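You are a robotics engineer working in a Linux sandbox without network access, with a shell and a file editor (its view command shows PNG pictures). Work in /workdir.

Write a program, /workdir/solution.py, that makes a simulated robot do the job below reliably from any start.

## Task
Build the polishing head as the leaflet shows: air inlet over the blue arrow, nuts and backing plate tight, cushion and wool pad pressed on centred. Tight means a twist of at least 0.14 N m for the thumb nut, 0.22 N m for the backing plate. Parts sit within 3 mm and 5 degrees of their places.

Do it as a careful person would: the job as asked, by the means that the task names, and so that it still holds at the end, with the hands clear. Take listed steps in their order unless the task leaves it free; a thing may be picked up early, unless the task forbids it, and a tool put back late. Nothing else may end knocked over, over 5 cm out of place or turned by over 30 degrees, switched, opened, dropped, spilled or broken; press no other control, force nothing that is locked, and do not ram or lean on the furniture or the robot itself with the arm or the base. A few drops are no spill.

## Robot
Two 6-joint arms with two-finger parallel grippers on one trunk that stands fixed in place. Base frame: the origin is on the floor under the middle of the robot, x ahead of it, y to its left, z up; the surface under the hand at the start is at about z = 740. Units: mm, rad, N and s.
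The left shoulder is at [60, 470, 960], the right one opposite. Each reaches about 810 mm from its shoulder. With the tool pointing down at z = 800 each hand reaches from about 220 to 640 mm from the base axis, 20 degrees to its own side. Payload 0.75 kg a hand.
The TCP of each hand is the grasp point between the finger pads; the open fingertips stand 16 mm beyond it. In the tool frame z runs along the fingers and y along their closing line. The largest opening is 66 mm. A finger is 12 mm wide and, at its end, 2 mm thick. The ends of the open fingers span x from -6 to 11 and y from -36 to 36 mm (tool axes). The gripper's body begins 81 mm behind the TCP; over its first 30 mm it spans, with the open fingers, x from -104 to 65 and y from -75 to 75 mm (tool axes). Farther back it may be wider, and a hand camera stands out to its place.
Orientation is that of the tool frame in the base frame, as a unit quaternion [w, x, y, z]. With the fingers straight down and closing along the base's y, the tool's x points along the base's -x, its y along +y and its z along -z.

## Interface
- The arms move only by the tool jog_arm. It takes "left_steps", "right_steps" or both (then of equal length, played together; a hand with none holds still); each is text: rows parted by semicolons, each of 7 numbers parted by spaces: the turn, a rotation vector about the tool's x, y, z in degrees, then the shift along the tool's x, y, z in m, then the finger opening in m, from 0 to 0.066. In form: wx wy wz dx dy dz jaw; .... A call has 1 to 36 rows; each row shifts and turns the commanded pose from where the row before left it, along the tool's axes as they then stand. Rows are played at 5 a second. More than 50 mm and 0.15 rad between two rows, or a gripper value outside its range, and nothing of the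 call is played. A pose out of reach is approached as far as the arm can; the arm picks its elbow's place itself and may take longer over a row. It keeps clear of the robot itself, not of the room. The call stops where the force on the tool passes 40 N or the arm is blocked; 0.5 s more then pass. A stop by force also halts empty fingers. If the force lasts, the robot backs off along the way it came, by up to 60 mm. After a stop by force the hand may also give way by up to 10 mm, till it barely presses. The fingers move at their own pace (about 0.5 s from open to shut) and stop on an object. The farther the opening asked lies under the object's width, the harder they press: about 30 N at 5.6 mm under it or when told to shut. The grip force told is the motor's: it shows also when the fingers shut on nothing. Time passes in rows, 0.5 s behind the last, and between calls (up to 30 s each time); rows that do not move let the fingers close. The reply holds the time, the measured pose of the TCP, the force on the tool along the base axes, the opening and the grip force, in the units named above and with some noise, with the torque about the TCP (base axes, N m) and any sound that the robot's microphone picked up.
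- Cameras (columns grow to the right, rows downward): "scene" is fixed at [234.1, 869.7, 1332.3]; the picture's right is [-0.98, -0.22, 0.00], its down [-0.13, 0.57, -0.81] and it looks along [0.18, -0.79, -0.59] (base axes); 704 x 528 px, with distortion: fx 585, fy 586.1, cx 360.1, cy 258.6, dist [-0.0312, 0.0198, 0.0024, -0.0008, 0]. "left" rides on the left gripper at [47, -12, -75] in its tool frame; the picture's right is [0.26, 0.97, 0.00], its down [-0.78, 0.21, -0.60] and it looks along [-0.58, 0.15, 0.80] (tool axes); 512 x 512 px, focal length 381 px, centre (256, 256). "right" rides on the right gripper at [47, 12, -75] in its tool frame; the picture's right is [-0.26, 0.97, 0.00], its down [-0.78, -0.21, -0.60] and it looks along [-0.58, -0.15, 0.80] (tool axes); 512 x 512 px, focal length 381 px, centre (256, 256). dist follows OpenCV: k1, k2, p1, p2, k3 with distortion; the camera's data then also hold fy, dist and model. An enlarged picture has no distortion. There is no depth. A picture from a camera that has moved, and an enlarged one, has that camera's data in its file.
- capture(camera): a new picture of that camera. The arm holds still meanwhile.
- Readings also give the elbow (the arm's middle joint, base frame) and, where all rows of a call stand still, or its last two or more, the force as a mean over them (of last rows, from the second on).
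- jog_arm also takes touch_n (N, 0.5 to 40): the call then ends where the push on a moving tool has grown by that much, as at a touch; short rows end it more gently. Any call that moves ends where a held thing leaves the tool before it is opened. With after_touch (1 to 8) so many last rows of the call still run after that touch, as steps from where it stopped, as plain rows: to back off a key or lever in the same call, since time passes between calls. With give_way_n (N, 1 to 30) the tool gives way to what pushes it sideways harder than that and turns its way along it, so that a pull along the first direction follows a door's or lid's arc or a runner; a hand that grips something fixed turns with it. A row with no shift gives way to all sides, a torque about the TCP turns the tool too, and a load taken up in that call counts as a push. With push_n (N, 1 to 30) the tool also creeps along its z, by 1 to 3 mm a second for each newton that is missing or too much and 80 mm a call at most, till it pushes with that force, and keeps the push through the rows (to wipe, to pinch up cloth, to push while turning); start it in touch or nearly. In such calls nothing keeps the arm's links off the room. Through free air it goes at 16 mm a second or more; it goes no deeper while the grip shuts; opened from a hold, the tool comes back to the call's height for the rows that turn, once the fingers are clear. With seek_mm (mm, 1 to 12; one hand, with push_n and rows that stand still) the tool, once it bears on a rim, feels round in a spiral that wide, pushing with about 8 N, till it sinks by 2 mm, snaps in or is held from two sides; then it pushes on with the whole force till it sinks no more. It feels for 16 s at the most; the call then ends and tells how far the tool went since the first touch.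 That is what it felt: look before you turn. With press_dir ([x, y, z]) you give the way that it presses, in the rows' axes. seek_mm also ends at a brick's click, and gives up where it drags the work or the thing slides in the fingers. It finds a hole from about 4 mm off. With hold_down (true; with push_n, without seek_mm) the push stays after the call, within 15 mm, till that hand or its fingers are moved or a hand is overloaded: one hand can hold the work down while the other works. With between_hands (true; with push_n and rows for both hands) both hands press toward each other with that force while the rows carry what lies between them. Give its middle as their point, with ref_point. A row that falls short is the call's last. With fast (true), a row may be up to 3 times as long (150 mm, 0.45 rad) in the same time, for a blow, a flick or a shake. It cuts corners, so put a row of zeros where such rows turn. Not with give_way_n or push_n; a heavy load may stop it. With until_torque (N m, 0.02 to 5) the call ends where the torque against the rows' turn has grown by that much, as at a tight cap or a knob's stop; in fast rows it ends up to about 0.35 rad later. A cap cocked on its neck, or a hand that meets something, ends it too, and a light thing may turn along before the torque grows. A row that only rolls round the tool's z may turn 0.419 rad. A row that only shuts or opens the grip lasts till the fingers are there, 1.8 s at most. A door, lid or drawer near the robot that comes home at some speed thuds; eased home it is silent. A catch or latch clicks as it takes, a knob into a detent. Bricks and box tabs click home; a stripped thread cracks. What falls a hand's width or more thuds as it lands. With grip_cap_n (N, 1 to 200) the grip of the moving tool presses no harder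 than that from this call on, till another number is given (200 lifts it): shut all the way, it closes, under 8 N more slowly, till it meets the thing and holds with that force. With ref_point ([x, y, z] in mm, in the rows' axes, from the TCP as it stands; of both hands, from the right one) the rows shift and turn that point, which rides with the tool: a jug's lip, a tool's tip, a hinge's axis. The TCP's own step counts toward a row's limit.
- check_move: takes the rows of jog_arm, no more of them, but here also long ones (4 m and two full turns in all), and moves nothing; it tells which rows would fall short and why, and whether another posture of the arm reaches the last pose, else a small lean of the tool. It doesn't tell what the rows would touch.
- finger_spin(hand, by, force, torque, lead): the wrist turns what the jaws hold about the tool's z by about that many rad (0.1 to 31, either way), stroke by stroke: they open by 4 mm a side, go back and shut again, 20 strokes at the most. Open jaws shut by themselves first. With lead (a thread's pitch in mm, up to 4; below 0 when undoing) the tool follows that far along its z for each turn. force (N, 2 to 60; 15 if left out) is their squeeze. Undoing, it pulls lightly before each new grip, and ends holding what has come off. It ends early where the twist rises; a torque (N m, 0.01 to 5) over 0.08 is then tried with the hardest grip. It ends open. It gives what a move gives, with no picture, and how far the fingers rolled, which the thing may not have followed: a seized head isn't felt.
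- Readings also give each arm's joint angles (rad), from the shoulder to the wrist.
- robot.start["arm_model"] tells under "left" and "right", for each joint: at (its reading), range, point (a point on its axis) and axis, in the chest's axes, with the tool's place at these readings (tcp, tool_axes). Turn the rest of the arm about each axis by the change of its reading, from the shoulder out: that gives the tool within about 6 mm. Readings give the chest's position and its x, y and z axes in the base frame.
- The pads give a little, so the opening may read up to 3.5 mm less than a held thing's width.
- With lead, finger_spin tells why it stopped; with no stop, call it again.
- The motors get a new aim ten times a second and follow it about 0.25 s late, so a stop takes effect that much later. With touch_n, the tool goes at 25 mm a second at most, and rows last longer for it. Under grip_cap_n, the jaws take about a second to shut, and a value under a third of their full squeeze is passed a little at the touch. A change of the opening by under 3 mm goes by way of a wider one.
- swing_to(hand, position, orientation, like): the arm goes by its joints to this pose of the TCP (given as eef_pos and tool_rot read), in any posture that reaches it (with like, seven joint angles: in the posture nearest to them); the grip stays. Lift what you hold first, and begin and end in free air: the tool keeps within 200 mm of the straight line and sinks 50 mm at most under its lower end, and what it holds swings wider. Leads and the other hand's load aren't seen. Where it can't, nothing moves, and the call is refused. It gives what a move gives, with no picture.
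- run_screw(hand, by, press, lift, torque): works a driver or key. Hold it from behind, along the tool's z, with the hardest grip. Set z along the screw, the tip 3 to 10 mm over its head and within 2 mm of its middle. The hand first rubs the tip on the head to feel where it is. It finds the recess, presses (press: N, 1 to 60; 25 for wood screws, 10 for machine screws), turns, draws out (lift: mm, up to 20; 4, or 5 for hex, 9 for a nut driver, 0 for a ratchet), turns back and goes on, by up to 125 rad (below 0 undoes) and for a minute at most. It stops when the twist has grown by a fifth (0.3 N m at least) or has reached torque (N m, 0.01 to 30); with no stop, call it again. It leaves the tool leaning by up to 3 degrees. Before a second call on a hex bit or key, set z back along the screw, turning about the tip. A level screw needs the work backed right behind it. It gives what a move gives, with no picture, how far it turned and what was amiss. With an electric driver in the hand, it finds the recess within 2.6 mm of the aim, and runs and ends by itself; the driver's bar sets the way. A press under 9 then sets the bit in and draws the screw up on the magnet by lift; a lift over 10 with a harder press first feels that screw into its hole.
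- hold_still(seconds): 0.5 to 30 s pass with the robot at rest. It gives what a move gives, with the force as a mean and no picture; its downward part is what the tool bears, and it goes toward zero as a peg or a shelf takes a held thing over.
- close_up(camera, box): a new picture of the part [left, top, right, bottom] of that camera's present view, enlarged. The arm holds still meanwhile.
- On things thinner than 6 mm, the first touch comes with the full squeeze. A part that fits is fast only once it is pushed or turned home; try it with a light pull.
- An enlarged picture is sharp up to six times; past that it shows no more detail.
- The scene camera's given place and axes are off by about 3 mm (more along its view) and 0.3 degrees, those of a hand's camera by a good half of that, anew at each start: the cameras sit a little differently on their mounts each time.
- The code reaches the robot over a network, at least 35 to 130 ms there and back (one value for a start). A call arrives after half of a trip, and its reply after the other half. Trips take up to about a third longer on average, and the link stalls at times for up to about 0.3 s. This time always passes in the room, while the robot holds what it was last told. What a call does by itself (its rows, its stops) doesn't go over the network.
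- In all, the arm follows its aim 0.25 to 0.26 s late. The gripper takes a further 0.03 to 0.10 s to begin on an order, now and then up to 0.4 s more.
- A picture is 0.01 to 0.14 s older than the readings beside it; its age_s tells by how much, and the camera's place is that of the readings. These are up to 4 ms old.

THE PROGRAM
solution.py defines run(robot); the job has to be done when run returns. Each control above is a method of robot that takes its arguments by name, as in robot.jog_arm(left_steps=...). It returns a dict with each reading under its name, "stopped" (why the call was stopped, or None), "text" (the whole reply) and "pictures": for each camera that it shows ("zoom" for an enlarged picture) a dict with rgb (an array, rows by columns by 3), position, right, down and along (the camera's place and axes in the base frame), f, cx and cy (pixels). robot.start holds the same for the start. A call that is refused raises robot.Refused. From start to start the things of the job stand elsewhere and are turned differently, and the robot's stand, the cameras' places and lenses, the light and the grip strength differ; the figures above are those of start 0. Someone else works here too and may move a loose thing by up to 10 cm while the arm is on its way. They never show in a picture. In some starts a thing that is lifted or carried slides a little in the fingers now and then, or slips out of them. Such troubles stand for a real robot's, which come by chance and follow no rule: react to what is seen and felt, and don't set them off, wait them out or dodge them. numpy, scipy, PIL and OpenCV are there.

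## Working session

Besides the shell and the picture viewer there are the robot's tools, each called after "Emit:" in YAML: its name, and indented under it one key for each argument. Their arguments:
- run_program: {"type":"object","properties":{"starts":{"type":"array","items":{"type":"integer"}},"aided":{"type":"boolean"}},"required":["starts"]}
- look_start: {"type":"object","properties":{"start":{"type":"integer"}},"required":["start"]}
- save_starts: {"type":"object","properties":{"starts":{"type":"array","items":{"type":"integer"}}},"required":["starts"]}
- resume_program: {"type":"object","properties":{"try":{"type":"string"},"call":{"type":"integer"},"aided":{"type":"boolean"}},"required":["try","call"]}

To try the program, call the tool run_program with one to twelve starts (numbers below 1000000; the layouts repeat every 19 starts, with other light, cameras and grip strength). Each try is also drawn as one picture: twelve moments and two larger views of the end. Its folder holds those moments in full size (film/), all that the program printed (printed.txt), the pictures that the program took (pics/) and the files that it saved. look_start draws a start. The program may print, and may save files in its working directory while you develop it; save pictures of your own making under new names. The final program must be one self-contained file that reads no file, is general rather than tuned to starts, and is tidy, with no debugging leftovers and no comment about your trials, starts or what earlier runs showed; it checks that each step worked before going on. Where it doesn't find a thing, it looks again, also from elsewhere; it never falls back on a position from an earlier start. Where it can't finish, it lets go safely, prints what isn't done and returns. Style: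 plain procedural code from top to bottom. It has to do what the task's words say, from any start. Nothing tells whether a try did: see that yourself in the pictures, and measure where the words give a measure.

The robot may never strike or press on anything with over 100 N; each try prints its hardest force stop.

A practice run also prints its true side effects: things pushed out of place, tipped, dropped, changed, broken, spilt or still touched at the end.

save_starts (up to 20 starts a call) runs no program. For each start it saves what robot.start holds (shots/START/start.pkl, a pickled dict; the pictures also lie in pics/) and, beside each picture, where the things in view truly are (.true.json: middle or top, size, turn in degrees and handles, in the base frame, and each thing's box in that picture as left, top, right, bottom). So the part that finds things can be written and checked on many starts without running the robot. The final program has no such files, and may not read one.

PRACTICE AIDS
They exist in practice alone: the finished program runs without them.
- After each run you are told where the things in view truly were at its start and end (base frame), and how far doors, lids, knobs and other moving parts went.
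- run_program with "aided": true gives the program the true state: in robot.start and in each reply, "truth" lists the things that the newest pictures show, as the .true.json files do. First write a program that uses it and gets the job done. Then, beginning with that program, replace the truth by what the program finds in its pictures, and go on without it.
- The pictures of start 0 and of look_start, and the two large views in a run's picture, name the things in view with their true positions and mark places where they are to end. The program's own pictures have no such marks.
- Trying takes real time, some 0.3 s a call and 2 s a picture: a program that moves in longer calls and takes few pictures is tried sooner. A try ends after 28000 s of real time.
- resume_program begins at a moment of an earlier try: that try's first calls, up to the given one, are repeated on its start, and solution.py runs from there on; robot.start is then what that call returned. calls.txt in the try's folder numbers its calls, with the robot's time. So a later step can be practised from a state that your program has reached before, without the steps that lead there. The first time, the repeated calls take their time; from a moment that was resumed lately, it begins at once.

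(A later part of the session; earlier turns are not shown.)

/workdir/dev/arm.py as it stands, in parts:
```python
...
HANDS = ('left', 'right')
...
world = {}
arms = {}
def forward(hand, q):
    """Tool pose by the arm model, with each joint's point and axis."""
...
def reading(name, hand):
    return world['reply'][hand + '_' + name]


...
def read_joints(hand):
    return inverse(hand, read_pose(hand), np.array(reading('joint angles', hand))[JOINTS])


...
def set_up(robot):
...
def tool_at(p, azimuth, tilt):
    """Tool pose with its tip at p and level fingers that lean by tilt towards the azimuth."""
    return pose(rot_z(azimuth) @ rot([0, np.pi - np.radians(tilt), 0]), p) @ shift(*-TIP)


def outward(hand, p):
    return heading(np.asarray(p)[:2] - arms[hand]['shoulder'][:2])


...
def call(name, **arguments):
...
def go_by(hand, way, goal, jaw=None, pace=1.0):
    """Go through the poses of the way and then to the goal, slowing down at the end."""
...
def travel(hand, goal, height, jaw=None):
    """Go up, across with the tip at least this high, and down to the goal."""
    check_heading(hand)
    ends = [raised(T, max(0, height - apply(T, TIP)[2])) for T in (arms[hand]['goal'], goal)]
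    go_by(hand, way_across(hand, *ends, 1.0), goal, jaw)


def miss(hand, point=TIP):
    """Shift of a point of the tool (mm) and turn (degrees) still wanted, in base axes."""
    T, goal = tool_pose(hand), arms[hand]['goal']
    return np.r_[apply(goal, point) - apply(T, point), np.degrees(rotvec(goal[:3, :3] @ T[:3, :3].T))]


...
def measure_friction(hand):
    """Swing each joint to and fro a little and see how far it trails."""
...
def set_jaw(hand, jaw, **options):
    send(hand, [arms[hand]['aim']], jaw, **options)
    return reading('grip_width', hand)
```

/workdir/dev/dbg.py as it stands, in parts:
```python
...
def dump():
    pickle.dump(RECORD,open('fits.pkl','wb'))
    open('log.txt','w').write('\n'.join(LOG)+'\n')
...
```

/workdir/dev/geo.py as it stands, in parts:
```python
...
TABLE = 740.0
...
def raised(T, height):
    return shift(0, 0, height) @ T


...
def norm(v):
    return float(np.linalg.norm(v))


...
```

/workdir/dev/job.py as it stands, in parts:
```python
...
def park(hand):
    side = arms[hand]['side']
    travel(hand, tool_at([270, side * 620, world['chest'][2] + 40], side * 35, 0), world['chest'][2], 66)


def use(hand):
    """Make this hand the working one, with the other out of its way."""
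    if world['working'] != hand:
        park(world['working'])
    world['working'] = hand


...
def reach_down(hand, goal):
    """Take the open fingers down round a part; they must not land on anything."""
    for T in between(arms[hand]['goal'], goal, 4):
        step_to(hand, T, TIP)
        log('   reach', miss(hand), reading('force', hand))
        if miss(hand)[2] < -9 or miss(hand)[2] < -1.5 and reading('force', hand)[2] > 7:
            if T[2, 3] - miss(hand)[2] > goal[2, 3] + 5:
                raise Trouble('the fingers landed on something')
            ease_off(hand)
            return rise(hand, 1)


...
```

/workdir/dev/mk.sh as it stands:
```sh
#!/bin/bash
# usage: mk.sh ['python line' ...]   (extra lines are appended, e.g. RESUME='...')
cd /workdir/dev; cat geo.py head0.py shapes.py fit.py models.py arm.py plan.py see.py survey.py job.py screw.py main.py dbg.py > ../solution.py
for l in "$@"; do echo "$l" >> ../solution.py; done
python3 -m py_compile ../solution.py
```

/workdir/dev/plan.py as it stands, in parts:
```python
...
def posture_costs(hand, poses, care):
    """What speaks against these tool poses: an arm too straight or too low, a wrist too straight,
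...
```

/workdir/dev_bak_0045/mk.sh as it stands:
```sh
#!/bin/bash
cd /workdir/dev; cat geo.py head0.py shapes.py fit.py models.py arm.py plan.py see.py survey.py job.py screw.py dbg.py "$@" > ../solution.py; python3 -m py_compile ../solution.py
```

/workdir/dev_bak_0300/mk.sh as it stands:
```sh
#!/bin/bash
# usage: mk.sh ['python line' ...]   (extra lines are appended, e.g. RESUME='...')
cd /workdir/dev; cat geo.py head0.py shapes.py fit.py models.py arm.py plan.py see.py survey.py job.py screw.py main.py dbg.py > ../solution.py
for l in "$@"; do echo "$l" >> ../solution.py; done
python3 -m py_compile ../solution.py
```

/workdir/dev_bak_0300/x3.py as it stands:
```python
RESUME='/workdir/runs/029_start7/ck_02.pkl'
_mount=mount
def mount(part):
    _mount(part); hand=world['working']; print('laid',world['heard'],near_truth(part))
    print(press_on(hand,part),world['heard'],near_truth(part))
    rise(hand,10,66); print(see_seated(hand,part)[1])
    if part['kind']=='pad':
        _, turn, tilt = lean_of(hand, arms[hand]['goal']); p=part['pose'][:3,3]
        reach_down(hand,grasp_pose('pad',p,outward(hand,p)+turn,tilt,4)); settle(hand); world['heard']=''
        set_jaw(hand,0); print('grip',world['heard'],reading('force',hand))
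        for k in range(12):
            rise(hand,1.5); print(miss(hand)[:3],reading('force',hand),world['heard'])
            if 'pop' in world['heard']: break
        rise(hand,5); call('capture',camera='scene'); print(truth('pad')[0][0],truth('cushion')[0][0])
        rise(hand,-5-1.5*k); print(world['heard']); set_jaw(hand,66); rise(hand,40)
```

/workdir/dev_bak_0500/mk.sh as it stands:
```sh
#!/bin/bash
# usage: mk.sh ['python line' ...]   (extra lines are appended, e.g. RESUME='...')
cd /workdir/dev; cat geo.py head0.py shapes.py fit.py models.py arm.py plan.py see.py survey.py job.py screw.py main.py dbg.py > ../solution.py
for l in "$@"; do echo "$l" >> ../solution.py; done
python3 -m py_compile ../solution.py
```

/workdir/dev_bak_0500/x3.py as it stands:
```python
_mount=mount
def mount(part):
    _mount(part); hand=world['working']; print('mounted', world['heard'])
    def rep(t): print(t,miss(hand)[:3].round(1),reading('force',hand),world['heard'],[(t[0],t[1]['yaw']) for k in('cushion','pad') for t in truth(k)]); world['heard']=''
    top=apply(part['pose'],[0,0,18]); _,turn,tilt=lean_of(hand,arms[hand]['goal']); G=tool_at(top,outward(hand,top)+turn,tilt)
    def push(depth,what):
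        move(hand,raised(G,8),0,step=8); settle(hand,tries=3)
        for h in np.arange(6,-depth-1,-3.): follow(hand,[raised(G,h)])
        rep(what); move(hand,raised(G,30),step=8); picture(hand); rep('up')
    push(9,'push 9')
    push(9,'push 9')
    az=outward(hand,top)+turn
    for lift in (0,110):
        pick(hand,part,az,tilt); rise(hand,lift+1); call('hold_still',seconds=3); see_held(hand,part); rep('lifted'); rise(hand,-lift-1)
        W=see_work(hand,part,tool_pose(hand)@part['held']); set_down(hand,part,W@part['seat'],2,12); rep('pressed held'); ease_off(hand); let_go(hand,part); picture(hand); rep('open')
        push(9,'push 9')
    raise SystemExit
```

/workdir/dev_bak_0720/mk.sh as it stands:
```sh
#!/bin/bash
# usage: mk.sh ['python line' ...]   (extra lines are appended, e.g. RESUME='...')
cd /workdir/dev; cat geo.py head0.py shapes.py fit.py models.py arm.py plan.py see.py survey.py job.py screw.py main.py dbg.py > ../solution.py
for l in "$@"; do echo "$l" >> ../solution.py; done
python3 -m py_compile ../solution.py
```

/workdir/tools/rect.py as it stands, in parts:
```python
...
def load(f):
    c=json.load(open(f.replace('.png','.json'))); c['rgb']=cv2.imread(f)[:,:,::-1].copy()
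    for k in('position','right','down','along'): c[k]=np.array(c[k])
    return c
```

```bash
cd /workdir/runs; for s in 61 63 64 65 66 67 68 69 70 71; do echo "== $s"; grep -E "HEADING|out of reach|STOPPED|TROUBLE|TEST" 048_start$s/log.txt | sed -e 's/hand out of reach, approached as far as the arm can//; s/(1 is at the shoulder)//; s/the fingers landed on something/LANDED/; s/SOUND //; s/STOPPED jog_arm stopped in row/STOP/' | grep -v "TROUBLE the .* arm was" | cut -c1-100 | awk '{printf "%s | ", $0} END {print ""}' | sed -e 's/HEADING/H/g; s/ calls [0-9]*//g; s/TROUBLE //g' | cut -c1-1500; done
```

```text
== 61
217 TEST motor | 370 STOP 5 (right hand): the held thing left the tool; the commanded  | 0.0 [ 437.45 -232.95  790.04 | 480 TEST nut | 548 TEST guard | 634 TEST plate | 662 left : row 15 (row 15: the arm can't take that pose from this posture; short by 7.0 mm and 0.07  | 673 left : row 20 (row 20: joint 5 at its end ; short by 4.0 mm and 0.035 rad) | 883 TEST nut | 930 H 1.35 | 935 left : row 21 (row 21: joint 5 at its end ; short by 5.0 mm and 0.07 rad) | 952 H -2.62 | 971 TEST cushion | 976 left : row 15 (row 15: joint 2 at its end ; short by 34.0 mm and 0.052 rad) | 977 the cushion is not where it was | 979 left : row 1 (row 1: joint 2 at its end ; short by 21.0 mm and 0.017 rad) | 979 H 1.46 | 981 left : row 3 (row 3: the arm is stretched; short by 11.0 mm and 0.0 rad) | 982 H 1.99 | 995 H -1.31 | 998 left : row 7 (row 7: joint 2 at its end ; short by 32.0 mm and 0.017 rad) | 999 H 2.4 | 1003 STOP 11 (left hand): the force on the tool passed its limit at 40 | 64.3 [643.43 262.68 765.7 ] | 1008 TEST pad | 1118 TEST clamp | 1146 STOP 15 (left hand): the held thing left the tool; the commanded  | 0.1 [400.54 289.76 798.73] | 
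== 63
217 TEST motor | 439 TEST nut | 516 TEST guard | 642 the guard is not where it was | 694 TEST plate | 726 right : row 18 (row 18: the arm can't take that pose from this posture; short by 10.0 mm and 0.0 | 738 right : row 24 (row 24: joint 5 at its end ; short by 10.0 mm and 0.07 rad) | 782 TEST nut | 872 TEST cushion | 966 TEST pad | 984 LANDED | 999 LANDED | 1004 TEST clamp | 1199 right : row 7 (row 7: joint 5 at its end ; short by 4.0 mm and 0.105 rad) | 1202 H 85.0 | 1207 H 79.14 | 1211 right : row 7 (row 7: joint 5 at its end ; short by 31.0 mm and 0.087 rad) | 1212 H 103.27 | 1217 H 97.67 | 1221 right : row 7 (row 7: the arm is stretched; short by 19.0 mm and 0.017 rad) | 
== 64
211 TEST motor | 425 TEST nut | 470 right : row 7 (row 7: joint 5 at its end ; short by 14.0 mm and 0.0 rad) | 480 H 17.9 | 487 H 12.6 | 494 H 7.15 | 498 H 1.47 | 528 TEST guard | 604 TEST plate | 614 STOP 27 (right hand): the force on the tool passed its limit at 4 | 65.9 [337.71 -25.43 745.35] | 644 right : row 17 (row 17: the arm can't take that pose from this posture; short by 9.0 mm and 0.01 | 654 right : row 20 (row 20: joint 5 at its end ; short by 5.0 mm and 0.035 rad) | 670 H 4.62 | 696 the plate is not where it was | 760 the plate is not where it was | 810 the plate is not where it was | 813 TEST nut | 818 the nut is not where it was | 825 right : row 7 (row 7: the arm is stretched; short by 10.0 mm and 0.0 rad) | 833 H 86.73 | 834 right : row 1 (row 1: the arm is stretched; short by 1.0 mm and 0.052 rad) | 839 H 84.64 | 843 right : row 8 (row 8: the arm is stretched; short by 5.0 mm and 0.017 rad) | 846 H 98.95 | 847 right : row 1 (row 1: the arm is stretched; short by 2.0 mm and 0.052 rad) | 848 right : row 2 (row 2: the arm is stretched; short by 29.0 mm and 0.035 rad) | 852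 H 90.87 | 855 right : row 7 (row 7: joint 2 at its end ; short by 35.0 mm and 0.07 rad) | 893 H 119.53 | 899 right : row 23 (row 23: joint 6 at its end ; short by 8.0 mm and 0.035 rad) | 901 STOP 4 (right hand): the force on the tool passed its limit at 59 | 39.8 [ 193.96 -139.13  750.7 | 901 right : row 4 (row 4: joint 6 at its end ; short by 17.0 mm and 0.017 rad) | 906 TEST cushion | 996 T
== 65
204 TEST motor | 430 TEST nut | 460 right : row 17 (row 17: the arm can't take that pose from this posture; short by 12.0 mm and 0.0 | 470 right : row 21 (row 21: joint 5 at its end ; short by 4.0 mm and 0.035 rad) | 471 H 5.21 | 531 TEST guard | 555 left : row 17 (row 17: the arm can't take that pose from this posture; short by 8.0 mm and 0.017 | 566 left : row 21 (row 21: joint 5 at its end ; short by 5.0 mm and 0.07 rad) | 588 H -1.19 | 604 TEST plate | 616 LANDED | 631 LANDED | 635 TEST nut | 648 the nut is not where it was | 656 right : row 18 (row 18: joint 5 at its end ; short by 4.0 mm and 0.017 rad) | 726 the nut is not where it was | 729 TEST cushion | 732 right : row 8 (row 8: the arm is stretched; short by 12.0 mm and 0.017 rad) | 733 the cushion is not where it was | 736 H -2.03 | 738 right : row 3 (row 3: the arm is stretched; short by 12.0 mm and 0.0 rad) | 739 H 11.79 | 743 H 6.83 | 798 H 3.15 | 800 STOP 6 (right hand): the force on the tool passed its limit at 53 | 66.2 [ 412.93 -428.35  757.4 | 805 TEST pad | 901 TEST clamp | 934 left : row 15 (row 15: joint 2 at its end ; short by 6.0 mm and 0.0 rad) | 
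== 66
188 TEST motor | 252 left : row 14 (row 14: the arm would meet the robot's body; short by 4.0 mm and 0.0 rad) | 256 left : row 1 (row 1: the arm would meet the robot's body; short by 14.0 mm and 0.0 rad) | 257 left : row 1 (row 1: the arm would meet the robot's body; short by 15.0 mm and 0.0 rad) | 257 left : row 1 (row 1: the arm would meet the robot's body; short by 5.0 mm and 0.017 rad) | 259 left : row 1 (row 1: the arm would meet the robot's body; short by 4.0 mm and 0.0 rad) | 259 LANDED | 268 left : row 1 (row 1: the arm would meet the robot's body; short by 4.0 mm and 0.0 rad) | 272 left : row 1 (row 1: the arm would meet the robot's body; short by 7.0 mm and 0.017 rad) | 272 LANDED | 285 LANDED | 289 TEST nut | 289 H 2.39 | 303 LANDED | 317 LANDED | 321 TEST guard | 332 LANDED | 347 LANDED | 351 TEST plate | 388 right : row 13 (row 13: the arm can't take that pose from this posture; short by 4.0 mm and 0.01 | 398 right : row 17 (row 17: the arm is stretched; short by 10.0 mm and 0.07 rad) | 404 H 14.66 | 408 H 9.48 | 417 H 3.41 | 430 left : row 22 (row 22: joint 5 at its end ; short by 36.0 mm and 0.035 rad) | 431 H 1.62 | 489 LANDED | 502 LANDED | 515 LANDED | 518 TEST nut | 538 LANDED | 553 LANDED | 556 TEST cushion | 568 right : row 20 (row 20: the arm is stretched; short by 16.0 mm and 0.017 rad) | 569 the cushion is not where it was | 571 H -2.75 | 636 left : row 6 (row 6: joint 5 at its end ; short by 11.0 mm and 0.035 rad) | 642 H -13.51 | 653 H -8.59 | 656 le
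== 67
187 TEST motor | 382 TEST nut | 447 TEST guard | 460 the guard is not where it was | 547 left : row 4 (row 4: the arm can't take that pose from this posture; short by 19.0 mm and 0.017  | 553 H -1.79 | 564 STOP 9 (left hand): the force on the tool passed its limit at 48  | 63.0 [459.51 406.13 775.1 ] | 573 left : row 20 (row 20: joint 4, 6 at its end ; short by 10.0 mm and 0.052 rad) | 586 H 6.92 | 588 left : row 2 (row 2: joint 4 at its end ; short by 25.0 mm and 0.07 rad) | 589 H 15.83 | 595 H 10.28 | 601 H 4.17 | 633 TEST plate | 710 TEST nut | 720 left : row 12 (row 12: joint 6 at its end ; short by 35.0 mm and 0.035 rad) | 722 the nut is not where it was | 724 H -13.77 | 725 left : row 1 (row 1: joint 6 at its end ; short by 1.0 mm and 0.087 rad) | 739 H -12.97 | 748 H -7.6 | 756 H -1.37 | 764 left : row 11 (row 11: joint 2, 5 at its end ; short by 5.0 mm and 0.017 rad) | 1001 TEST cushion | 1077 TEST pad | 1155 TEST clamp | 1162 H -11.09 | 1168 left : row 23 (row 23: joint 5 at its end ; short by 7.0 mm and 0.052 rad) | 1176 LANDED | 1179 H 28.94 | 1181 left : row 1 (row 1: joint 5 at its end ; short by 18.0 mm and 0.07 rad) | 1189 LANDED | 1191 H 20.77 | 1193 left : row 2 (row 2: joint 5 at its end ; short by 24.0 mm and 0.052 rad) | 1194 H -102.43 | 
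== 68
210 TEST motor | 305 STOP 5 (left hand): the held thing left the tool; the commanded p | 0.1 [238.43  48.38 790.55] | 366 STOP 5 (left hand): the held thing left the tool; the commanded p | 0.0 [243.33  49.86 789.8 ] | 466 STOP 5 (left hand): the held thing left the tool; the commanded p | 0.0 [316.18 114.44 791.84] | 470 TEST nut | 500 left : row 15 (row 15: the arm can't take that pose from this posture; short by 12.0 mm and 0.01 | 506 H -1.5 | 512 left : row 18 (row 18: the arm is stretched; short by 7.0 mm and 0.052 rad) | 524 H -6.92 | 532 H -1.28 | 542 TEST guard | 548 the guard is not where it was | 590 the guard is not where it was | 594 TEST plate | 597 left : row 9 (row 9: the arm is stretched; short by 33.0 mm and 0.052 rad) | 598 the plate is not where it was | 601 H -1.82 | 606 left : row 17 (row 17: the arm is stretched; short by 5.0 mm and 0.017 rad) | 618 H 7.9 | 623 H 2.49 | 662 left : row 20 (row 20: the arm is stretched; short by 33.0 mm and 0.035 rad) | 663 the plate is not where it was | 666 TEST nut | 666 H 3.48 | 672 left : row 21 (row 21: the arm is stretched; short by 5.0 mm and 0.052 rad) | 673 the nut is not where it was | 676 H 2.65 | 680 left : row 13 (row 13: the arm is stretched; short by 3.0 mm and 0.017 rad) | 681 H -34.53 | 685 H -29.75 | 690 left : row 14 (row 14: the arm is stretched; short by 12.0 mm and 0.035 rad) | 691 H -26.19 | 693 left : row 2 (row 2: the arm is stretched; short by 37.0 mm and 0.035 rad) | 694 H -19.13 | 730 H -16.07 
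== 69
180 TEST motor | 401 TEST nut | 475 TEST guard | 554 TEST plate | 659 TEST nut | 870 TEST cushion | 911 left : row 2 (row 2: the arm is stretched; short by 9.0 mm and 0.0 rad) | 929 H 2.88 | 931 left : row 2 (row 2: the arm is stretched; short by 24.0 mm and 0.052 rad) | 938 H 14.55 | 940 left : row 2 (row 2: joint 2, 3 at its end ; short by 29.0 mm and 0.052 rad) | 947 H -42.64 | 949 left : row 2 (row 2: the arm is stretched; short by 36.0 mm and 0.035 rad) | 950 H -30.1 | 1010 H -24.26 | 1015 left : row 15 (row 15: the arm is stretched; short by 31.0 mm and 0.017 rad) | 1016 H -22.02 | 1018 left : row 3 (row 3: the arm is stretched; short by 20.0 mm and 0.035 rad) | 1019 H -6.18 | 1065 left : row 16 (row 16: the arm would meet the robot's body; short by 12.0 mm and 0.07 rad) | 1091 H -33.48 | 1092 left : row 1 (row 1: the arm would meet the robot's body; short by 1.0 mm and 0.087 rad) | 1099 TEST pad | 1099 H -32.76 | 1105 left : row 21 (row 21: the arm would meet the robot's body; short by 3.0 mm and 0.017 rad) | 1192 H -63.35 | 1193 left : row 1 (row 1: the arm would meet the robot's body; short by 1.0 mm and 0.087 rad) | 1197 left : row 18 (row 18: the arm would meet the robot's body; short by 18.0 mm and 0.035 rad) | 1198 H -49.08 | 1200 left : row 2 (row 2: the arm would meet the robot's body; short by 22.0 mm and 0.052 rad) | 1201 H -28.91 | 1204 left : row 10 (row 10: the arm would meet the robot's body; short by 9.0 mm and 0.035 rad) | 1205 H -38.6 | 1206 left : row
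== 70
184 TEST motor | 399 TEST nut | 421 right : row 16 (row 16: the arm can't take that pose from this posture; short by 6.0 mm and 0.03 | 432 right : row 21 (row 21: joint 5 at its end ; short by 5.0 mm and 0.07 rad) | 458 H 1.16 | 480 LANDED | 498 LANDED | 513 LANDED | 518 TEST guard | 603 TEST plate | 771 TEST nut | 790 LANDED | 805 LANDED | 809 TEST cushion | 821 LANDED | 829 the cushion is not where it was | 834 TEST pad | 911 TEST clamp | 
== 71
184 TEST motor | 368 TEST nut | 461 TEST guard | 490 left : row 12 (row 12: the arm can't take that pose from this posture; short by 10.0 mm and 0.03 | 501 left : row 22 (row 22: joint 5 at its end ; short by 5.0 mm and 0.07 rad) | 518 H -4.25 | 538 TEST plate | 572 right : row 17 (row 17: the arm can't take that pose from this posture; short by 7.0 mm and 0.0  | 676 TEST nut | 939 right : row 18 (row 18: joint 5 at its end ; short by 3.0 mm and 0.052 rad) | 940 right : row 2 (row 2: joint 5 at its end ; short by 5.0 mm and 0.052 rad) | 966 H -63.99 | 967 right : row 1 (row 1: joint 5 at its end ; short by 2.0 mm and 0.052 rad) | 968 right : row 2 (row 2: joint 5 at its end ; short by 29.0 mm and 0.052 rad) | 970 H -76.82 | 970 right : row 1 (row 1: joint 5 at its end ; short by 1.0 mm and 0.052 rad) | 978 H -73.91 | 982 H -68.04 | 985 right : row 7 (row 7: joint 5 at its end ; short by 33.0 mm and 0.07 rad) | 1011 TEST cushion | 1015 H -29.07 | 1022 the cushion is not where it was | 1026 H -23.38 | 1030 right : row 14 (row 14: joint 5 at its end ; short by 29.0 mm and 0.07 rad) | 1060 H -29.4 | 1062 right : row 2 (row 2: joint 5 at its end ; short by 24.0 mm and 0.052 rad) | 1063 H -41.38 | 1071 H -35.41 | 1087 H -29.78 | 1118 H -23.84 | 1124 the cushion is not where it was | 1129 TEST pad | 1129 H -18.28 | 1133 STOP 12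 (right hand): the force on the tool passed its limit at 4 | 66.0 [ 435.71 -338.72  751. | 1167 right : row 15 (row 15: the arm can't take that pose from this
```

```bash
cd /workdir/runs; grep -c "out of reach" 042_start*/log.txt 038_start*/log.txt; grep -h "out of reach" 042_start*/log.txt 038_start*/log.txt | cut -c1-200 | head; python3 - <<'EOF'
import pickle,numpy as np
s=pickle.load(open('/workdir/shots/0/start.pkl','rb'))
for h in('left','right'): print(np.round(s['arm_model'][h]['range'],3).tolist(), np.round(s['arm_model'][h]['at'],3))
print(s.keys())
EOF
cat /workdir/dev/x3.py /workdir/dev/x4.py
```

```text
042_start48/log.txt:0
042_start49/log.txt:0
042_start50/log.txt:0
042_start51/log.txt:0
042_start52/log.txt:0
042_start53/log.txt:0
042_start54/log.txt:0
042_start55/log.txt:0
042_start56/log.txt:0
042_start57/log.txt:0
042_start58/log.txt:0
042_start59/log.txt:0
038_start22/log.txt:0
038_start35/log.txt:0
038_start37/log.txt:0
038_start38/log.txt:0
038_start39/log.txt:0
038_start40/log.txt:0
038_start42/log.txt:0
038_start43/log.txt:0
038_start44/log.txt:0
038_start45/log.txt:0
038_start46/log.txt:0
038_start47/log.txt:0
[[-3.054, 3.054], [-1.815, 1.222], [0.0, 0.0], [0.035, 3.107], [-3.054, 3.054], [-1.833, 2.199], [-3.054, 3.054]] [ 7.060e-01  1.190e-01  0.000e+00  1.542e+00 -1.000e-03  1.494e+00
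  7.030e-01]
[[-3.054, 3.054], [-1.815, 1.222], [0.0, 0.0], [0.035, 3.107], [-3.054, 3.054], [-1.833, 2.199], [-3.054, 3.054]] [0.959 0.538 0.    0.945 0.002 1.677 0.952]
dict_keys(['stopped', 'text', 't', 'left_eef_pos', 'left_tool_rot', 'left_force', 'left_torque', 'left_grip_width', 'left_gripper_force', 'left_joint angles', 'left_elbow', 'right_eef_pos', 'right_tool_rot', 'right_force', 'right_torque', 'right_grip_width', 'right_gripper_force', 'right_joint angles', 'right_elbow', 'chest position', 'chest axes', 'pictures', 'arm_model'])
def mount(part):
    for part in [world['parts'][k] for k in (2,5,6,7,0)]:
        n=part['name']=part['kind']; add_fallen_kind(n,0); KINDS[n,0]['leans']=(48,-42) if n in('nut','motor') else (52,-60); part['kind']=(n,0)
        try: set_upright(part)
        except Trouble as t: print(n,t); back_off(); continue
        hand=world['working']; p=apply(tool_pose(hand),TIP)*[1,1,0]+[0,0,745]
        for k,(turn,tilt) in enumerate(((0,-15),(50,10))):
            travel(hand,view_pose(hand,p,outward(hand,p)+turn,tilt,230),TABLE+140,66); picture(hand)
            t=min(truth(n),key=lambda t:norm(np.array(t[0][:2])-p[:2])); q=np.array(t[0])
            pic=enlarged(hand,apply(inv(camera_pose(hand)),[q+[x,y,0] for x,y in ring(22 if n=='nut' else 65 if n=='motor' else 45)]))
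            cv2.imwrite('under_%s%d.jpg'%(n,k),(255*(pic['rgb'][:,:,::-1]/255.)**.7).astype(np.uint8))
        print(n,p,t); part['kind']=(n,90); part['pose']=shift(q[0],q[1],741)
    raise SystemExit
def run(robot):
    set_up(robot); world.update(working='right',parts=[])
    park('right'); world['working']='left'
    def chk(hand,T):
        s=inv(arms[hand]['commanded'])@T
        t=robot.check_move(**{hand+'_steps':' '.join('%.5f'%v for v in (*np.degrees(rotvec(s)),*s[:3,3]/1000,.066))})['text']
        return 'ok' if 'every' in t else 'body' if 'body' in t else t[:100]
    travel('left',tool_at([400,120,900],300,0),950)
    for y,az,t in ((120,300,0),(120,0,0),(120,0,48),(120,330,52),(120,210,-60),(120,270,-60),(0,270,-42),(240,300,48)):
        lo,hi=120,480
        for _ in range(6):
            x=(lo+hi)/2; r=chk('left',tool_at([x,y,745],az,t))
            if r=='ok': hi=x
            else: lo,why=x,r
        T=tool_at([hi,y,745],az,t); P=apply(T,np.concatenate(hand_corners(66)))
        print(y,az,t,'min x',hi,why,'wrist',apply(T,WRIST),'least corner',P[P[:,0].argmin()],'low',P[P[:,2]<850][:,0].min())
```

```bash
cd /workdir/dev; cat > x6.py <<'EOF'
def run(robot):
    set_up(robot); world.update(working='right',parts=[])
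    park('left'); h='right'; arm=arms[h]
    p=[430,-180,TABLE+250]; travel(h,tool_at(p,outward(h,p),0),p[2],66); measure_friction(h)
    def off(tag): print(tag,'t %.1f'%world['reply']['t'],'aim-read',np.round(1000*(arm['aim']-read_joints(h))),'miss',miss(h))
    def resync():
        T=forward(h,arm['aim'])[0]; x,y,z,w=Rotation.from_matrix(T[:3,:3]).as_quat()
        r=call('swing_to',hand=h,position=[float(v) for v in T[:3,3]],orientation=[w,x,y,z],like=[float(v) for v in np.insert(arm['aim'],2,0)])
        print([l for l in r['text'].split('\n') if not l.startswith(('left_','right_','chest'))], r['stopped']); arm['commanded']=T
    def tour():
        for q,az,t in (([500,-100,860],40,20),([350,-300,900],-30,0)):
            go_by(h,[],tool_at(q,az,t)); off('  tour')
    off('start'); tour()
    resync(); off('resync in place'); tour()
    q=[300,-200,1060]; go_by(h,[],tool_at(q,outward(h,q),-50)); off('limit'); print([l for l in world['reply']['text'].split('\n') if 'reach' in l])
    go_by(h,[],tool_at(p,outward(h,p),0)); off('back')
    resync(); off('resync'); tour()
    go_by(h,[],tool_at([470,-100,790],40,20)); off('low'); set_jaw(h,30); resync(); off('resync low'); print(reading('grip_width',h))
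    set_jaw(h,0); resync(); off('resync shut'); print(reading('grip_width',h),reading('gripper_force',h))
    tour()
EOF
./mk.sh "$(cat x6.py)" "def check_heading(hand): pass"
```

```text
(no output)
```

Emit:
run_program:
  starts: [0]
  aided: true

```text
start 0: the program ran to its end; ended at 61 s after 25 calls; force stops 0; side effects: none; picture: runs/049_start0/film.png
truly, at the start (base frame, mm): air motor middle [595.0, 296.0, 788.0], turned -120.0 degrees; clamp flange middle [343.0, 428.0, 749.0], turned -47.0 degrees; splash guard middle [317.0, 284.0, 748.0], turned 69.0 degrees; thumb nut middle [366.0, 161.0, 747.0], turned 175.0 degrees; thumb nut middle [440.0, 11.0, 747.0], turned 155.0 degrees; thumb nut middle [304.0, 158.0, 747.0], turned -136.0 degrees; backing plate middle [477.0, -209.0, 755.0], turned -76.0 degrees; foam cushion middle [590.0, -146.0, 746.0], turned -163.0 degrees; small wool pad middle [538.0, -5.0, 749.0], turned 167.0 degrees; mounting flange middle [490.0, 170.0, 786.0], turned -90.0 degrees
truly, at the end (base frame, mm): air motor middle [595.0, 296.0, 788.0], turned -120.0 degrees; clamp flange middle [343.0, 428.0, 749.0], turned -47.0 degrees; splash guard middle [317.0, 284.0, 748.0], turned 69.0 degrees; thumb nut middle [366.0, 161.0, 747.0], turned 175.0 degrees; backing plate middle [477.0, -209.0, 755.0], turned -76.0 degrees; foam cushion middle [590.0, -146.0, 746.0], turned -163.0 degrees; small wool pad middle [538.0, -5.0, 749.0], turned 167.0 degrees
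start t 16.9 aim-read [ 4. 11. -0. -5.  9.  4.] miss [ 0.13  0.3   1.05  0.04  0.09 -0.11]
  tour t 20.0 aim-read [ 3.  6.  3. -9. -9.  3.] miss [ 2.69  0.88  3.12  0.41 -0.6  -0.09]
  tour t 23.8 aim-read [ -1. -10.   5.  -9.   5.   9.] miss [ 0.67 -0.93 -0.19 -0.14 -0.01 -0.43]
['t: 24.7'] None
resync in place t 24.7 aim-read [-2. -7.  2. -3.  2.  4.] miss [ 1.36  0.76 -0.3   0.22  0.02 -0.32]
  tour t 28.5 aim-read [  2.  -5. -21.   4.   3.  -8.] miss [ 3.67  3.21 11.93  1.19 -0.83  0.18]
  tour t 32.4 aim-read [ -5. -24.   2.   2.   4.  -1.] miss [ 2.28  0.88  5.31  0.87 -0.63 -0.44]
limit t 35.5 aim-read [ 104.  188. -381.  -66.  375. -294.] miss [-10.32  25.25  47.74  -0.6   13.24  18.16]
['right hand out of reach, approached as far as the arm can: row 12 (row 12: joint 5 at its end (1 is at the shoulder); short by 10.0 mm and 0.087 rad)']
back t 38.3 aim-read [  81.  193. -373.  136.  342. -267.] miss [-17.39  66.7   14.25  -1.28  12.75  17.74]
['t: 39.6'] None
resync t 39.6 aim-read [  2.  -0. -25.   1.  12.  -5.] miss [2.13 4.65 0.85 0.32 0.32 0.51]
  tour t 42.6 aim-read [ 3. -5. -5.  0. -1. -2.] miss [ 3.37  3.37 11.43  1.1  -0.85  0.01]
  tour t 46.5 aim-read [ -3. -26.   4.  -3.   2.   2.] miss [ 2.03  0.72  5.49  0.7  -0.82 -0.32]
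low t 50.5 aim-read [  1.  -4. -20.   6.  -3.  -8.] miss [ 4.84  3.67 10.18  1.2  -0.71 -0.07]
['t: 53.0'] None
resync low t 53.0 aim-read [  0.  -7. -12.   9.  -3. -10.] miss [ 3.18  2.45  9.64  1.12 -0.5  -0.06]
30.1
['t: 55.1'] None
resync shut t 55.1 aim-read [  1.  -7. -12.  -1.  -2.  -5.] miss [ 3.94  1.47  9.84  0.83 -0.72 -0.01]
0.0 23.0
  tour t 57.1 aim-read [ -2. -40. -11.  -6.  -3.   4.] miss [ 3.6   1.32 10.08  0.96 -1.02 -0.24]
  tour t 61.0 aim-read [  1. -25.   0.  -1.   6.   7.] miss [ 1.62  2.13  5.99  0.73 -0.71 -0.43]
```

```bash
cd /workdir/dev; cat > x6.py <<'EOF'
def check_heading(hand): pass
def run(robot):
    set_up(robot); world.update(working='right',parts=[]); D=[]
    rng=np.random.default_rng(1)
    def resync(h):
        arm=arms[h]; T=forward(h,arm['aim'])[0]; x,y,z,w=Rotation.from_matrix(T[:3,:3]).as_quat()
        call('swing_to',hand=h,position=[float(v) for v in T[:3,3]],orientation=[w,x,y,z],like=[float(v) for v in np.insert(arm['aim'],2,0)]); arm['commanded']=T
    for h in HANDS:
        use(h); arm=arms[h]; s=arm['side']
        for mode in (0,1):
            p=[430,s*180,TABLE+250]; travel(h,tool_at(p,outward(h,p),0),p[2],66)
            if mode: resync(h)
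            arm.update(friction=np.zeros(6),bias=np.zeros(6)); measure_friction(h)
            rng=np.random.default_rng(1); n=0
            while n<(14 if mode==0 else 26):
                q=[rng.uniform(290,640),s*rng.uniform(-100,420),rng.uniform(865,900)]; T=tool_at(q,outward(h,q)+rng.uniform(-70,70),rng.uniform(0,40))
                if posture_costs(h,T[None],0.3)[0]>3: continue
                n+=1
                if n%2: travel(h,T,930)
                else: travel(h,raised(T,-0),0)
                D.append(dict(h=h,mode=mode,want=arm['want'].copy(),aim=arm['aim'].copy(),read=read_joints(h),way=arm['way'].copy(),drag=arm['drag'].copy(),friction=arm['friction'].copy(),bias=arm['bias'].copy(),miss=miss(h),fw=forward(h,arm['want']),sh=arm['shoulder']))
    pickle.dump(D,open('sag.pkl','wb'))
EOF
./mk.sh "$(cat x6.py)"
```

```text
(no output)
```

Emit:
run_program:
  starts: [0,1,2,3,4,5]
  aided: true

```text
start 0: the program ran to its end; ended at 392 s after 114 calls; force stops 0; side effects: none; picture: runs/050_start0/film.png
truly, at the start (base frame, mm): air motor middle [595.0, 296.0, 788.0], turned -120.0 degrees; clamp flange middle [343.0, 428.0, 749.0], turned -47.0 degrees; splash guard middle [317.0, 284.0, 748.0], turned 69.0 degrees; thumb nut middle [366.0, 161.0, 747.0], turned 175.0 degrees; thumb nut middle [440.0, 11.0, 747.0], turned 155.0 degrees; thumb nut middle [304.0, 158.0, 747.0], turned -136.0 degrees; backing plate middle [477.0, -209.0, 755.0], turned -76.0 degrees; foam cushion middle [590.0, -146.0, 746.0], turned -163.0 degrees; small wool pad middle [538.0, -5.0, 749.0], turned 167.0 degrees; mounting flange middle [490.0, 170.0, 786.0], turned -90.0 degrees
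truly, at the end (base frame, mm): air motor middle [595.0, 296.0, 788.0], turned -120.0 degrees; clamp flange middle [343.0, 428.0, 749.0], turned -47.0 degrees; splash guard middle [317.0, 284.0, 748.0], turned 69.0 degrees; thumb nut middle [366.0, 161.0, 747.0], turned 175.0 degrees; backing plate middle [477.0, -209.0, 755.0], turned -76.0 degrees; foam cushion middle [590.0, -146.0, 746.0], turned -163.0 degrees; small wool pad middle [538.0, -5.0, 749.0], turned 167.0 degrees; mounting flange middle [490.0, 170.0, 786.0], turned -90.0 degrees; steel parts dish middle [805.0, -310.0, 761.0], turned -90.0 degrees; leaflet middle [772.0, 239.0, 873.0], turned -86.0 degrees

start 1: the program ran to its end; ended at 385 s after 114 calls; force stops 0; side effects: none; picture: runs/050_start1/film.png
truly, at the start (base frame, mm): air motor middle [341.0, 15.0, 788.0], turned 120.0 degrees; clamp flange middle [329.0, 203.0, 749.0], turned -56.0 degrees; splash guard middle [586.0, 220.0, 748.0], turned -94.0 degrees; thumb nut middle [477.0, 124.0, 747.0], turned -136.0 degrees; thumb nut middle [558.0, 68.0, 747.0], turned 41.0 degrees; thumb nut middle [458.0, -391.0, 747.0], turned -45.0 degrees; backing plate middle [485.0, -306.0, 755.0], turned -155.0 degrees; foam cushion middle [263.0, -196.0, 746.0], turned -78.0 degrees; small wool pad middle [620.0, -163.0, 749.0], turned -95.0 degrees; mounting flange middle [490.0, -80.0, 786.0], turned -90.0 degrees
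truly, at the end (base frame, mm): air motor middle [341.0, 15.0, 788.0], turned 120.0 degrees; clamp flange middle [329.0, 203.0, 749.0], turned -56.0 degrees; splash guard middle [586.0, 220.0, 748.0], turned -94.0 degrees; thumb nut middle [477.0, 124.0, 747.0], turned -136.0 degrees; thumb nut middle [558.0, 68.0, 747.0], turned 41.0 degrees; thumb nut middle [458.0, -391.0, 747.0], turned -45.0 degrees; backing plate middle [485.0, -306.0, 755.0], turned -155.0 degrees; foam cushion middle [263.0, -196.0, 746.0], turned -78.0 degrees; small wool pad middle [620.0, -163.0, 749.0], turned -95.0 degrees; mounting flange middle [490.0, -80.0, 786.0], turned -90.0 degrees; leaflet middle [795.0, -144.0, 873.0], turned -96.0 degrees; screw block middle [545.0, 860.0, 751.0], turned -90.0 degrees

start 2: the program ran to its end; ended at 390 s after 114 calls; force stops 0; side effects: none; picture: runs/050_start2/film.png
truly, at the start (base frame, mm): air motor middle [491.0, -222.0, 788.0], turned -45.0 degrees; clamp flange middle [638.0, 165.0, 749.0], turned -54.0 degrees; splash guard middle [454.0, 194.0, 748.0], turned -96.0 degrees; thumb nut middle [588.0, -179.0, 747.0], turned -146.0 degrees; thumb nut middle [487.0, 77.0, 747.0], turned -175.0 degrees; thumb nut middle [350.0, -42.0, 747.0], turned 170.0 degrees; backing plate middle [381.0, -124.0, 755.0], turned 25.0 degrees; foam cushion middle [281.0, -135.0, 746.0], turned -95.0 degrees; small wool pad middle [393.0, -380.0, 749.0], turned 90.0 degrees; mounting flange middle [490.0, -80.0, 786.0], turned -90.0 degrees; leaflet middle [776.0, -164.0, 873.0], turned -86.0 degrees
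truly, at the end (base frame, mm): air motor middle [491.0, -222.0, 788.0], turned -45.0 degrees; clamp flange middle [638.0, 165.0, 749.0], turned -54.0 degrees; splash guard middle [454.0, 194.0, 748.0], turned -96.0 degrees; thumb nut middle [588.0, -179.0, 747.0], turned -146.0 degrees; thumb nut middle [487.0, 77.0, 747.0], turned -175.0 degrees; thumb nut middle [350.0, -42.0, 747.0], turned 170.0 degrees; backing plate middle [381.0, -124.0, 755.0], turned 25.0 degrees; foam cushion middle [281.0, -135.0, 746.0], turned -95.0 degrees; small wool pad middle [393.0, -380.0, 749.0], turned 90.0 degrees; mounting flange middle [490.0, -80.0, 786.0], turned -90.0 degrees; leaflet middle [776.0, -164.0, 873.0], turned -86.0 degrees

start 3: the program ran to its end; ended at 392 s after 114 calls; force stops 0; side effects: none; picture: runs/050_start3/film.png
truly, at the start (base frame, mm): air motor middle [626.0, 87.0, 788.0], turned 156.0 degrees; clamp flange middle [377.0, 371.0, 749.0], turned 93.0 degrees; splash guard middle [741.0, 380.0, 748.0], turned 34.0 degrees; thumb nut middle [456.0, -220.0, 747.0], turned 58.0 degrees; thumb nut middle [391.0, 292.0, 747.0], turned -108.0 degrees; thumb nut middle [298.0, -46.0, 747.0], turned -2.0 degrees; backing plate middle [608.0, 282.0, 755.0], turned 94.0 degrees; foam cushion middle [522.0, -67.0, 746.0], turned -112.0 degrees; small wool pad middle [538.0, -182.0, 749.0], turned 85.0 degrees; mounting flange middle [490.0, 120.0, 786.0], turned -90.0 degrees
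truly, at the end (base frame, mm): air motor middle [626.0, 87.0, 788.0], turned 156.0 degrees; clamp flange middle [377.0, 371.0, 749.0], turned 93.0 degrees; splash guard middle [741.0, 380.0, 748.0], turned 34.0 degrees; thumb nut middle [456.0, -220.0, 747.0], turned 58.0 degrees; thumb nut middle [391.0, 292.0, 747.0], turned -108.0 degrees; thumb nut middle [298.0, -46.0, 747.0], turned -2.0 degrees; backing plate middle [608.0, 282.0, 755.0], turned 94.0 degrees; foam cushion middle [522.0, -67.0, 746.0], turned -112.0 degrees; small wool pad middle [538.0, -182.0, 749.0], turned 85.0 degrees; mounting flange middle [490.0, 120.0, 786.0], turned -90.0 degrees; leaflet middle [797.0, 36.0, 873.0], turned -84.0 degrees; steel parts dish middle [805.0, -360.0, 761.0], turned -90.0 degrees

start 4: the program ran to its end; ended at 387 s after 114 calls; force stops 0; side effects: none; picture: runs/050_start4/film.png
truly, at the start (base frame, mm): air motor middle [346.0, 194.0, 788.0], turned 13.0 degrees; clamp flange middle [421.0, 434.0, 749.0], turned -58.0 degrees; splash guard middle [611.0, 218.0, 748.0], turned -133.0 degrees; thumb nut middle [381.0, 115.0, 747.0], turned -173.0 degrees; thumb nut middle [567.0, 81.0, 747.0], turned -134.0 degrees; thumb nut middle [431.0, -15.0, 747.0], turned -107.0 degrees; backing plate middle [545.0, 339.0, 755.0], turned -9.0 degrees; foam cushion middle [573.0, 3.0, 746.0], turned 57.0 degrees; small wool pad middle [472.0, -115.0, 749.0], turned 2.0 degrees; mounting flange middle [490.0, 170.0, 786.0], turned -90.0 degrees
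truly, at the end (base frame, mm): air motor middle [346.0, 194.0, 788.0], turned 13.0 degrees; clamp flange middle [421.0, 434.0, 749.0], turned -58.0 degrees; splash guard middle [611.0, 218.0, 748.0], turned -133.0 degrees; thumb nut middle [381.0, 115.0, 747.0], turned -173.0 degrees; thumb nut middle [567.0, 81.0, 747.0], turned -134.0 degrees; thumb nut middle [431.0, -15.0, 747.0], turned -107.0 degrees; backing plate middle [545.0, 339.0, 755.0], turned -9.0 degrees; foam cushion middle [573.0, 3.0, 746.0], turned 57.0 degrees; small wool pad middle [472.0, -115.0, 749.0], turned 2.0 degrees; mounting flange middle [490.0, 170.0, 786.0], turned -90.0 degrees; leaflet middle [774.0, 162.0, 873.0], turned -91.0 degrees; steel parts dish middle [805.0, -310.0, 761.0], turned -90.0 degrees

start 5: the program ran to its end; ended at 382 s after 114 calls; force stops 0; side effects: none; picture: runs/050_start5/film.png
truly, at the start (base frame, mm): air motor middle [300.0, 241.0, 788.0], turned 54.0 degrees; clamp flange middle [313.0, 72.0, 749.0], turned -138.0 degrees; splash guard middle [457.0, 356.0, 748.0], turned -54.0 degrees; thumb nut middle [522.0, -140.0, 747.0], turned 135.0 degrees; thumb nut middle [568.0, -79.0, 747.0], turned 174.0 degrees; thumb nut middle [528.0, -93.0, 747.0], turned 30.0 degrees; backing plate middle [590.0, -204.0, 755.0], turned 122.0 degrees; foam cushion middle [480.0, -454.0, 746.0], turned -87.0 degrees; small wool pad middle [380.0, -105.0, 749.0], turned 113.0 degrees; mounting flange middle [490.0, 20.0, 786.0], turned -90.0 degrees; leaflet middle [772.0, 93.0, 873.0], turned -80.0 degrees
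truly, at the end (base frame, mm): air motor middle [300.0, 241.0, 788.0], turned 54.0 degrees; clamp flange middle [313.0, 72.0, 749.0], turned -138.0 degrees; splash guard middle [457.0, 356.0, 748.0], turned -54.0 degrees; thumb nut middle [568.0, -79.0, 747.0], turned 174.0 degrees; thumb nut middle [528.0, -93.0, 747.0], turned 30.0 degrees; backing plate middle [590.0, -204.0, 755.0], turned 122.0 degrees; foam cushion middle [480.0, -454.0, 746.0], turned -87.0 degrees; small wool pad middle [380.0, -105.0, 749.0], turned 113.0 degrees; mounting flange middle [490.0, 20.0, 786.0], turned -90.0 degrees; leaflet middle [772.0, 93.0, 873.0], turned -80.0 degrees
```

```bash
cd /workdir
cat > /tmp/sag.py <<'EOF'
import pickle,numpy as np
np.set_printoptions(precision=1,suppress=True,linewidth=200)
rows={1:[],2:[],4:[]}
for s in range(6):
    D=pickle.load(open('/workdir/runs/050_start%d/sag.pkl'%s,'rb'))
    for h in('left','right'):
        out=[]
        for m in(0,1):
            d=[x for x in D if x['h']==h and x['mode']==m]
            M=np.array([x['miss'] for x in d[:14]])
            out.append('m%d mean %s sd %s bias %s fr %s'%(m,M[:,:3].mean(0),M[:,:3].std(0),1000*d[0]['bias'][[1,2,4]],1000*d[0]['friction'][[1,2]]))
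        print(s,h[0],' | '.join(out))
        d=[x for x in D if x['h']==h and x['mode']==1]
        for j in rows:
            A=[];b=[]
            for x in d:
                T,J=x['fw']; p=(T@[-12,0,-110,1])[:3]
                lev=(np.cross(p-J[j,0],[0,0,-1])*J[j,1]).sum()
                lev0=np.linalg.norm(T[:2,3]-x['sh'][:2])/550
                sc=min(1.15,.25+.8*lev0) if j==1 else 1
                A.append([1,lev/100,(0.72*x['way'][j]+.28*x['drag'][j])*sc]); b.append(1000*(x['aim']-x['read'])[j])
            c,*_=np.linalg.lstsq(np.array(A),np.array(b),rcond=None); rows[j].append([*c,np.std(np.array(A)@c-b),np.mean(np.array(A)[:,1]),np.std(np.array(A)[:,1])])
for j in rows: print(j); print(np.array(rows[j]).T)
EOF
python3 /tmp/sag.py
```

```text
0 l m0 mean [0.2 1.1 0.1] sd [1.5 0.9 1.3] bias [ 9.   2.4 -2.9] fr [14.7  4.1] | m1 mean [ 0.9 -0.1 -0.4] sd [1.1 0.8 1.3] bias [-6.5 -1.7 -4.3] fr [15.7  3.7]
0 r m0 mean [ 0.3 -1.3  0.4] sd [1.2 0.9 1.6] bias [11.8 -3.3 -0.6] fr [15.6  6.7] | m1 mean [-0.2 -0.5  0.5] sd [1.5 0.8 1.7] bias [-3.9 -7.1 -2.7] fr [17.2  5.6]
1 l m0 mean [ 0.2  2.  -0.6] sd [1.1 1.  1.5] bias [ 8.  -3.5 -1.2] fr [13.5  8. ] | m1 mean [ 0.1 -0.6 -0.3] sd [1.2 0.8 1.2] bias [-1.7 -9.   1.6] fr [15.   5.9]
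1 r m0 mean [-0.6 -0.8 -0.2] sd [1.1 1.  1.5] bias [ 9.2 -1.7 -1.6] fr [15.2  5.1] | m1 mean [-0.4  0.9 -0.6] sd [0.9 1.  0.8] bias [-3.7 -6.5 -1.6] fr [12.5  7.6]
2 l m0 mean [ 0.4  1.3 -0. ] sd [0.8 0.6 1.3] bias [13.2 -5.3  1.7] fr [14.3  7.8] | m1 mean [-0.3  0.5 -0.4] sd [1.5 1.4 1.7] bias [-2.2 -6.8 -1.1] fr [15.3  2.3]
2 r m0 mean [-0.4  0.4 -0.1] sd [1.6 1.  1.2] bias [ 7.2  1.7 -0.6] fr [15.5  5.6] | m1 mean [-0.4  0.1 -0.7] sd [1.1 1.  1.1] bias [-2.2 -9.4  1.7] fr [14.1  5.7]
3 l m0 mean [ 0.4  1.1 -0.5] sd [1.2 1.  1.8] bias [ 6.9  1.1 -0.7] fr [16.3  4.3] | m1 mean [ 0.5 -0.3 -0.2] sd [1.5 0.7 1.6] bias [-4.6 -6.3  1.6] fr [16.3  5. ]
3 r m0 mean [ 0.8 -0.9 -0.4] sd [1.  0.7 1.3] bias [13.2 -4.1  0.5] fr [14.   5.5] | m1 mean [0.8 0.5 0.2] sd [1.1 1.2 0.9] bias [-2.1 -6.9 -0.1] fr [12.5  7.9]
4 l m0 mean [ 0.6 -0.1  0.4] sd [0.9 1.  0.7] bias [ 5.4  3.  -2. ] fr [15.3  7.2] | m1 mean [ 0.   0.3 -0.6] sd [0.9 1.  1.4] bias [-3.1 -8.   0.2] fr [15.6  6.2]
4 r m0 mean [ 1.1 -1.4  0.1] sd [1.  1.3 1.7] bias [15.6 -6.2  2.9] fr [12.2 10.3] | m1 mean [-0.2  0.1 -0.1] sd [1.3 0.7 1.6] bias [-2.  -9.7  1.7] fr [15.5  5.7]
5 l m0 mean [-0.7  0.4 -0.2] sd [0.9 0.8 1. ] bias [ 9.8 -1.   0.8] fr [15.9  4.9] | m1 mean [0.4 0.5 0.2] sd [1.3 1.1 1.9] bias [-2.1 -7.9  0.2] fr [16.1  4.8]
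5 r m0 mean [ 1.8 -1.1 -0. ] sd [0.8 0.9 1.4] bias [ 7.6 -0.1 -0. ] fr [14.   6.3] | m1 mean [-0.7 -0.1 -1.2] sd [1.1 0.8 1.3] bias [-4.4 -8.3 -0.2] fr [14.8  4.8]
1
[[ 3.8  0.1  4.2  7.4  3.8  4.9  4.3  2.7  5.9  8.9  1.3  5.8]
 [-4.2 -3.8 -4.1 -5.2 -4.5 -4.6 -4.7 -4.1 -4.9 -5.6 -3.8 -5. ]
 [13.2 13.5 12.2 13.1 14.2 12.7 14.8 12.1 13.4 12.6 13.3 13.3]
 [ 2.6  2.5  2.7  2.8  2.2  2.   3.4  2.4  2.4  2.4  2.6  2.4]
 [ 4.6  4.6  4.6  4.6  4.6  4.6  4.6  4.6  4.6  4.6  4.6  4.6]
 [ 1.   1.   1.   1.   1.   1.   1.   1.   1.   1.   1.   1. ]]
2
[[ -0.2   0.3  12.4 -17.8 -20.2  -7.3  -2.2   7.  -14.2 -28.6  10.8 -15.3]
 [ -3.5  -3.4  -7.3   2.9   3.7  -0.8  -2.4  -5.    1.7   7.   -6.8   2.1]
 [  7.9   8.9   7.    7.6  10.    7.8   7.6   5.9  10.7   7.1   8.2   8.6]
 [  4.7   4.1   4.8   4.4   4.    3.8   5.2   3.7   4.4   3.9   4.7   4. ]
 [  3.    3.    3.    3.    3.    3.    3.    3.    3.    3.    3.    3. ]
 [  0.2   0.2   0.2   0.2   0.2   0.2   0.2   0.2   0.2   0.2   0.2   0.2]]
4
[[  1.5   1.1  -1.    2.7   3.4   2.7   2.5   1.2  -0.5   4.4   1.6   2. ]
 [  1.4   4.    4.2  -9.8 -13.9  -2.3  -6.8  -9.4  -3.  -20.4  -5.9  -5.9]
 [  5.6   5.    2.2   4.4   4.9   3.7   2.7   2.6   6.    2.9   3.9   3.6]
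 [  4.4   4.6   4.1   4.5   4.2   3.3   3.8   3.    4.6   3.3   4.2   3.7]
 [  0.2   0.2   0.2   0.2   0.2   0.2   0.2   0.2   0.2   0.2   0.2   0.2]
 [  0.2   0.2   0.2   0.2   0.2   0.2   0.2   0.2   0.2   0.2   0.2   0.2]]
```

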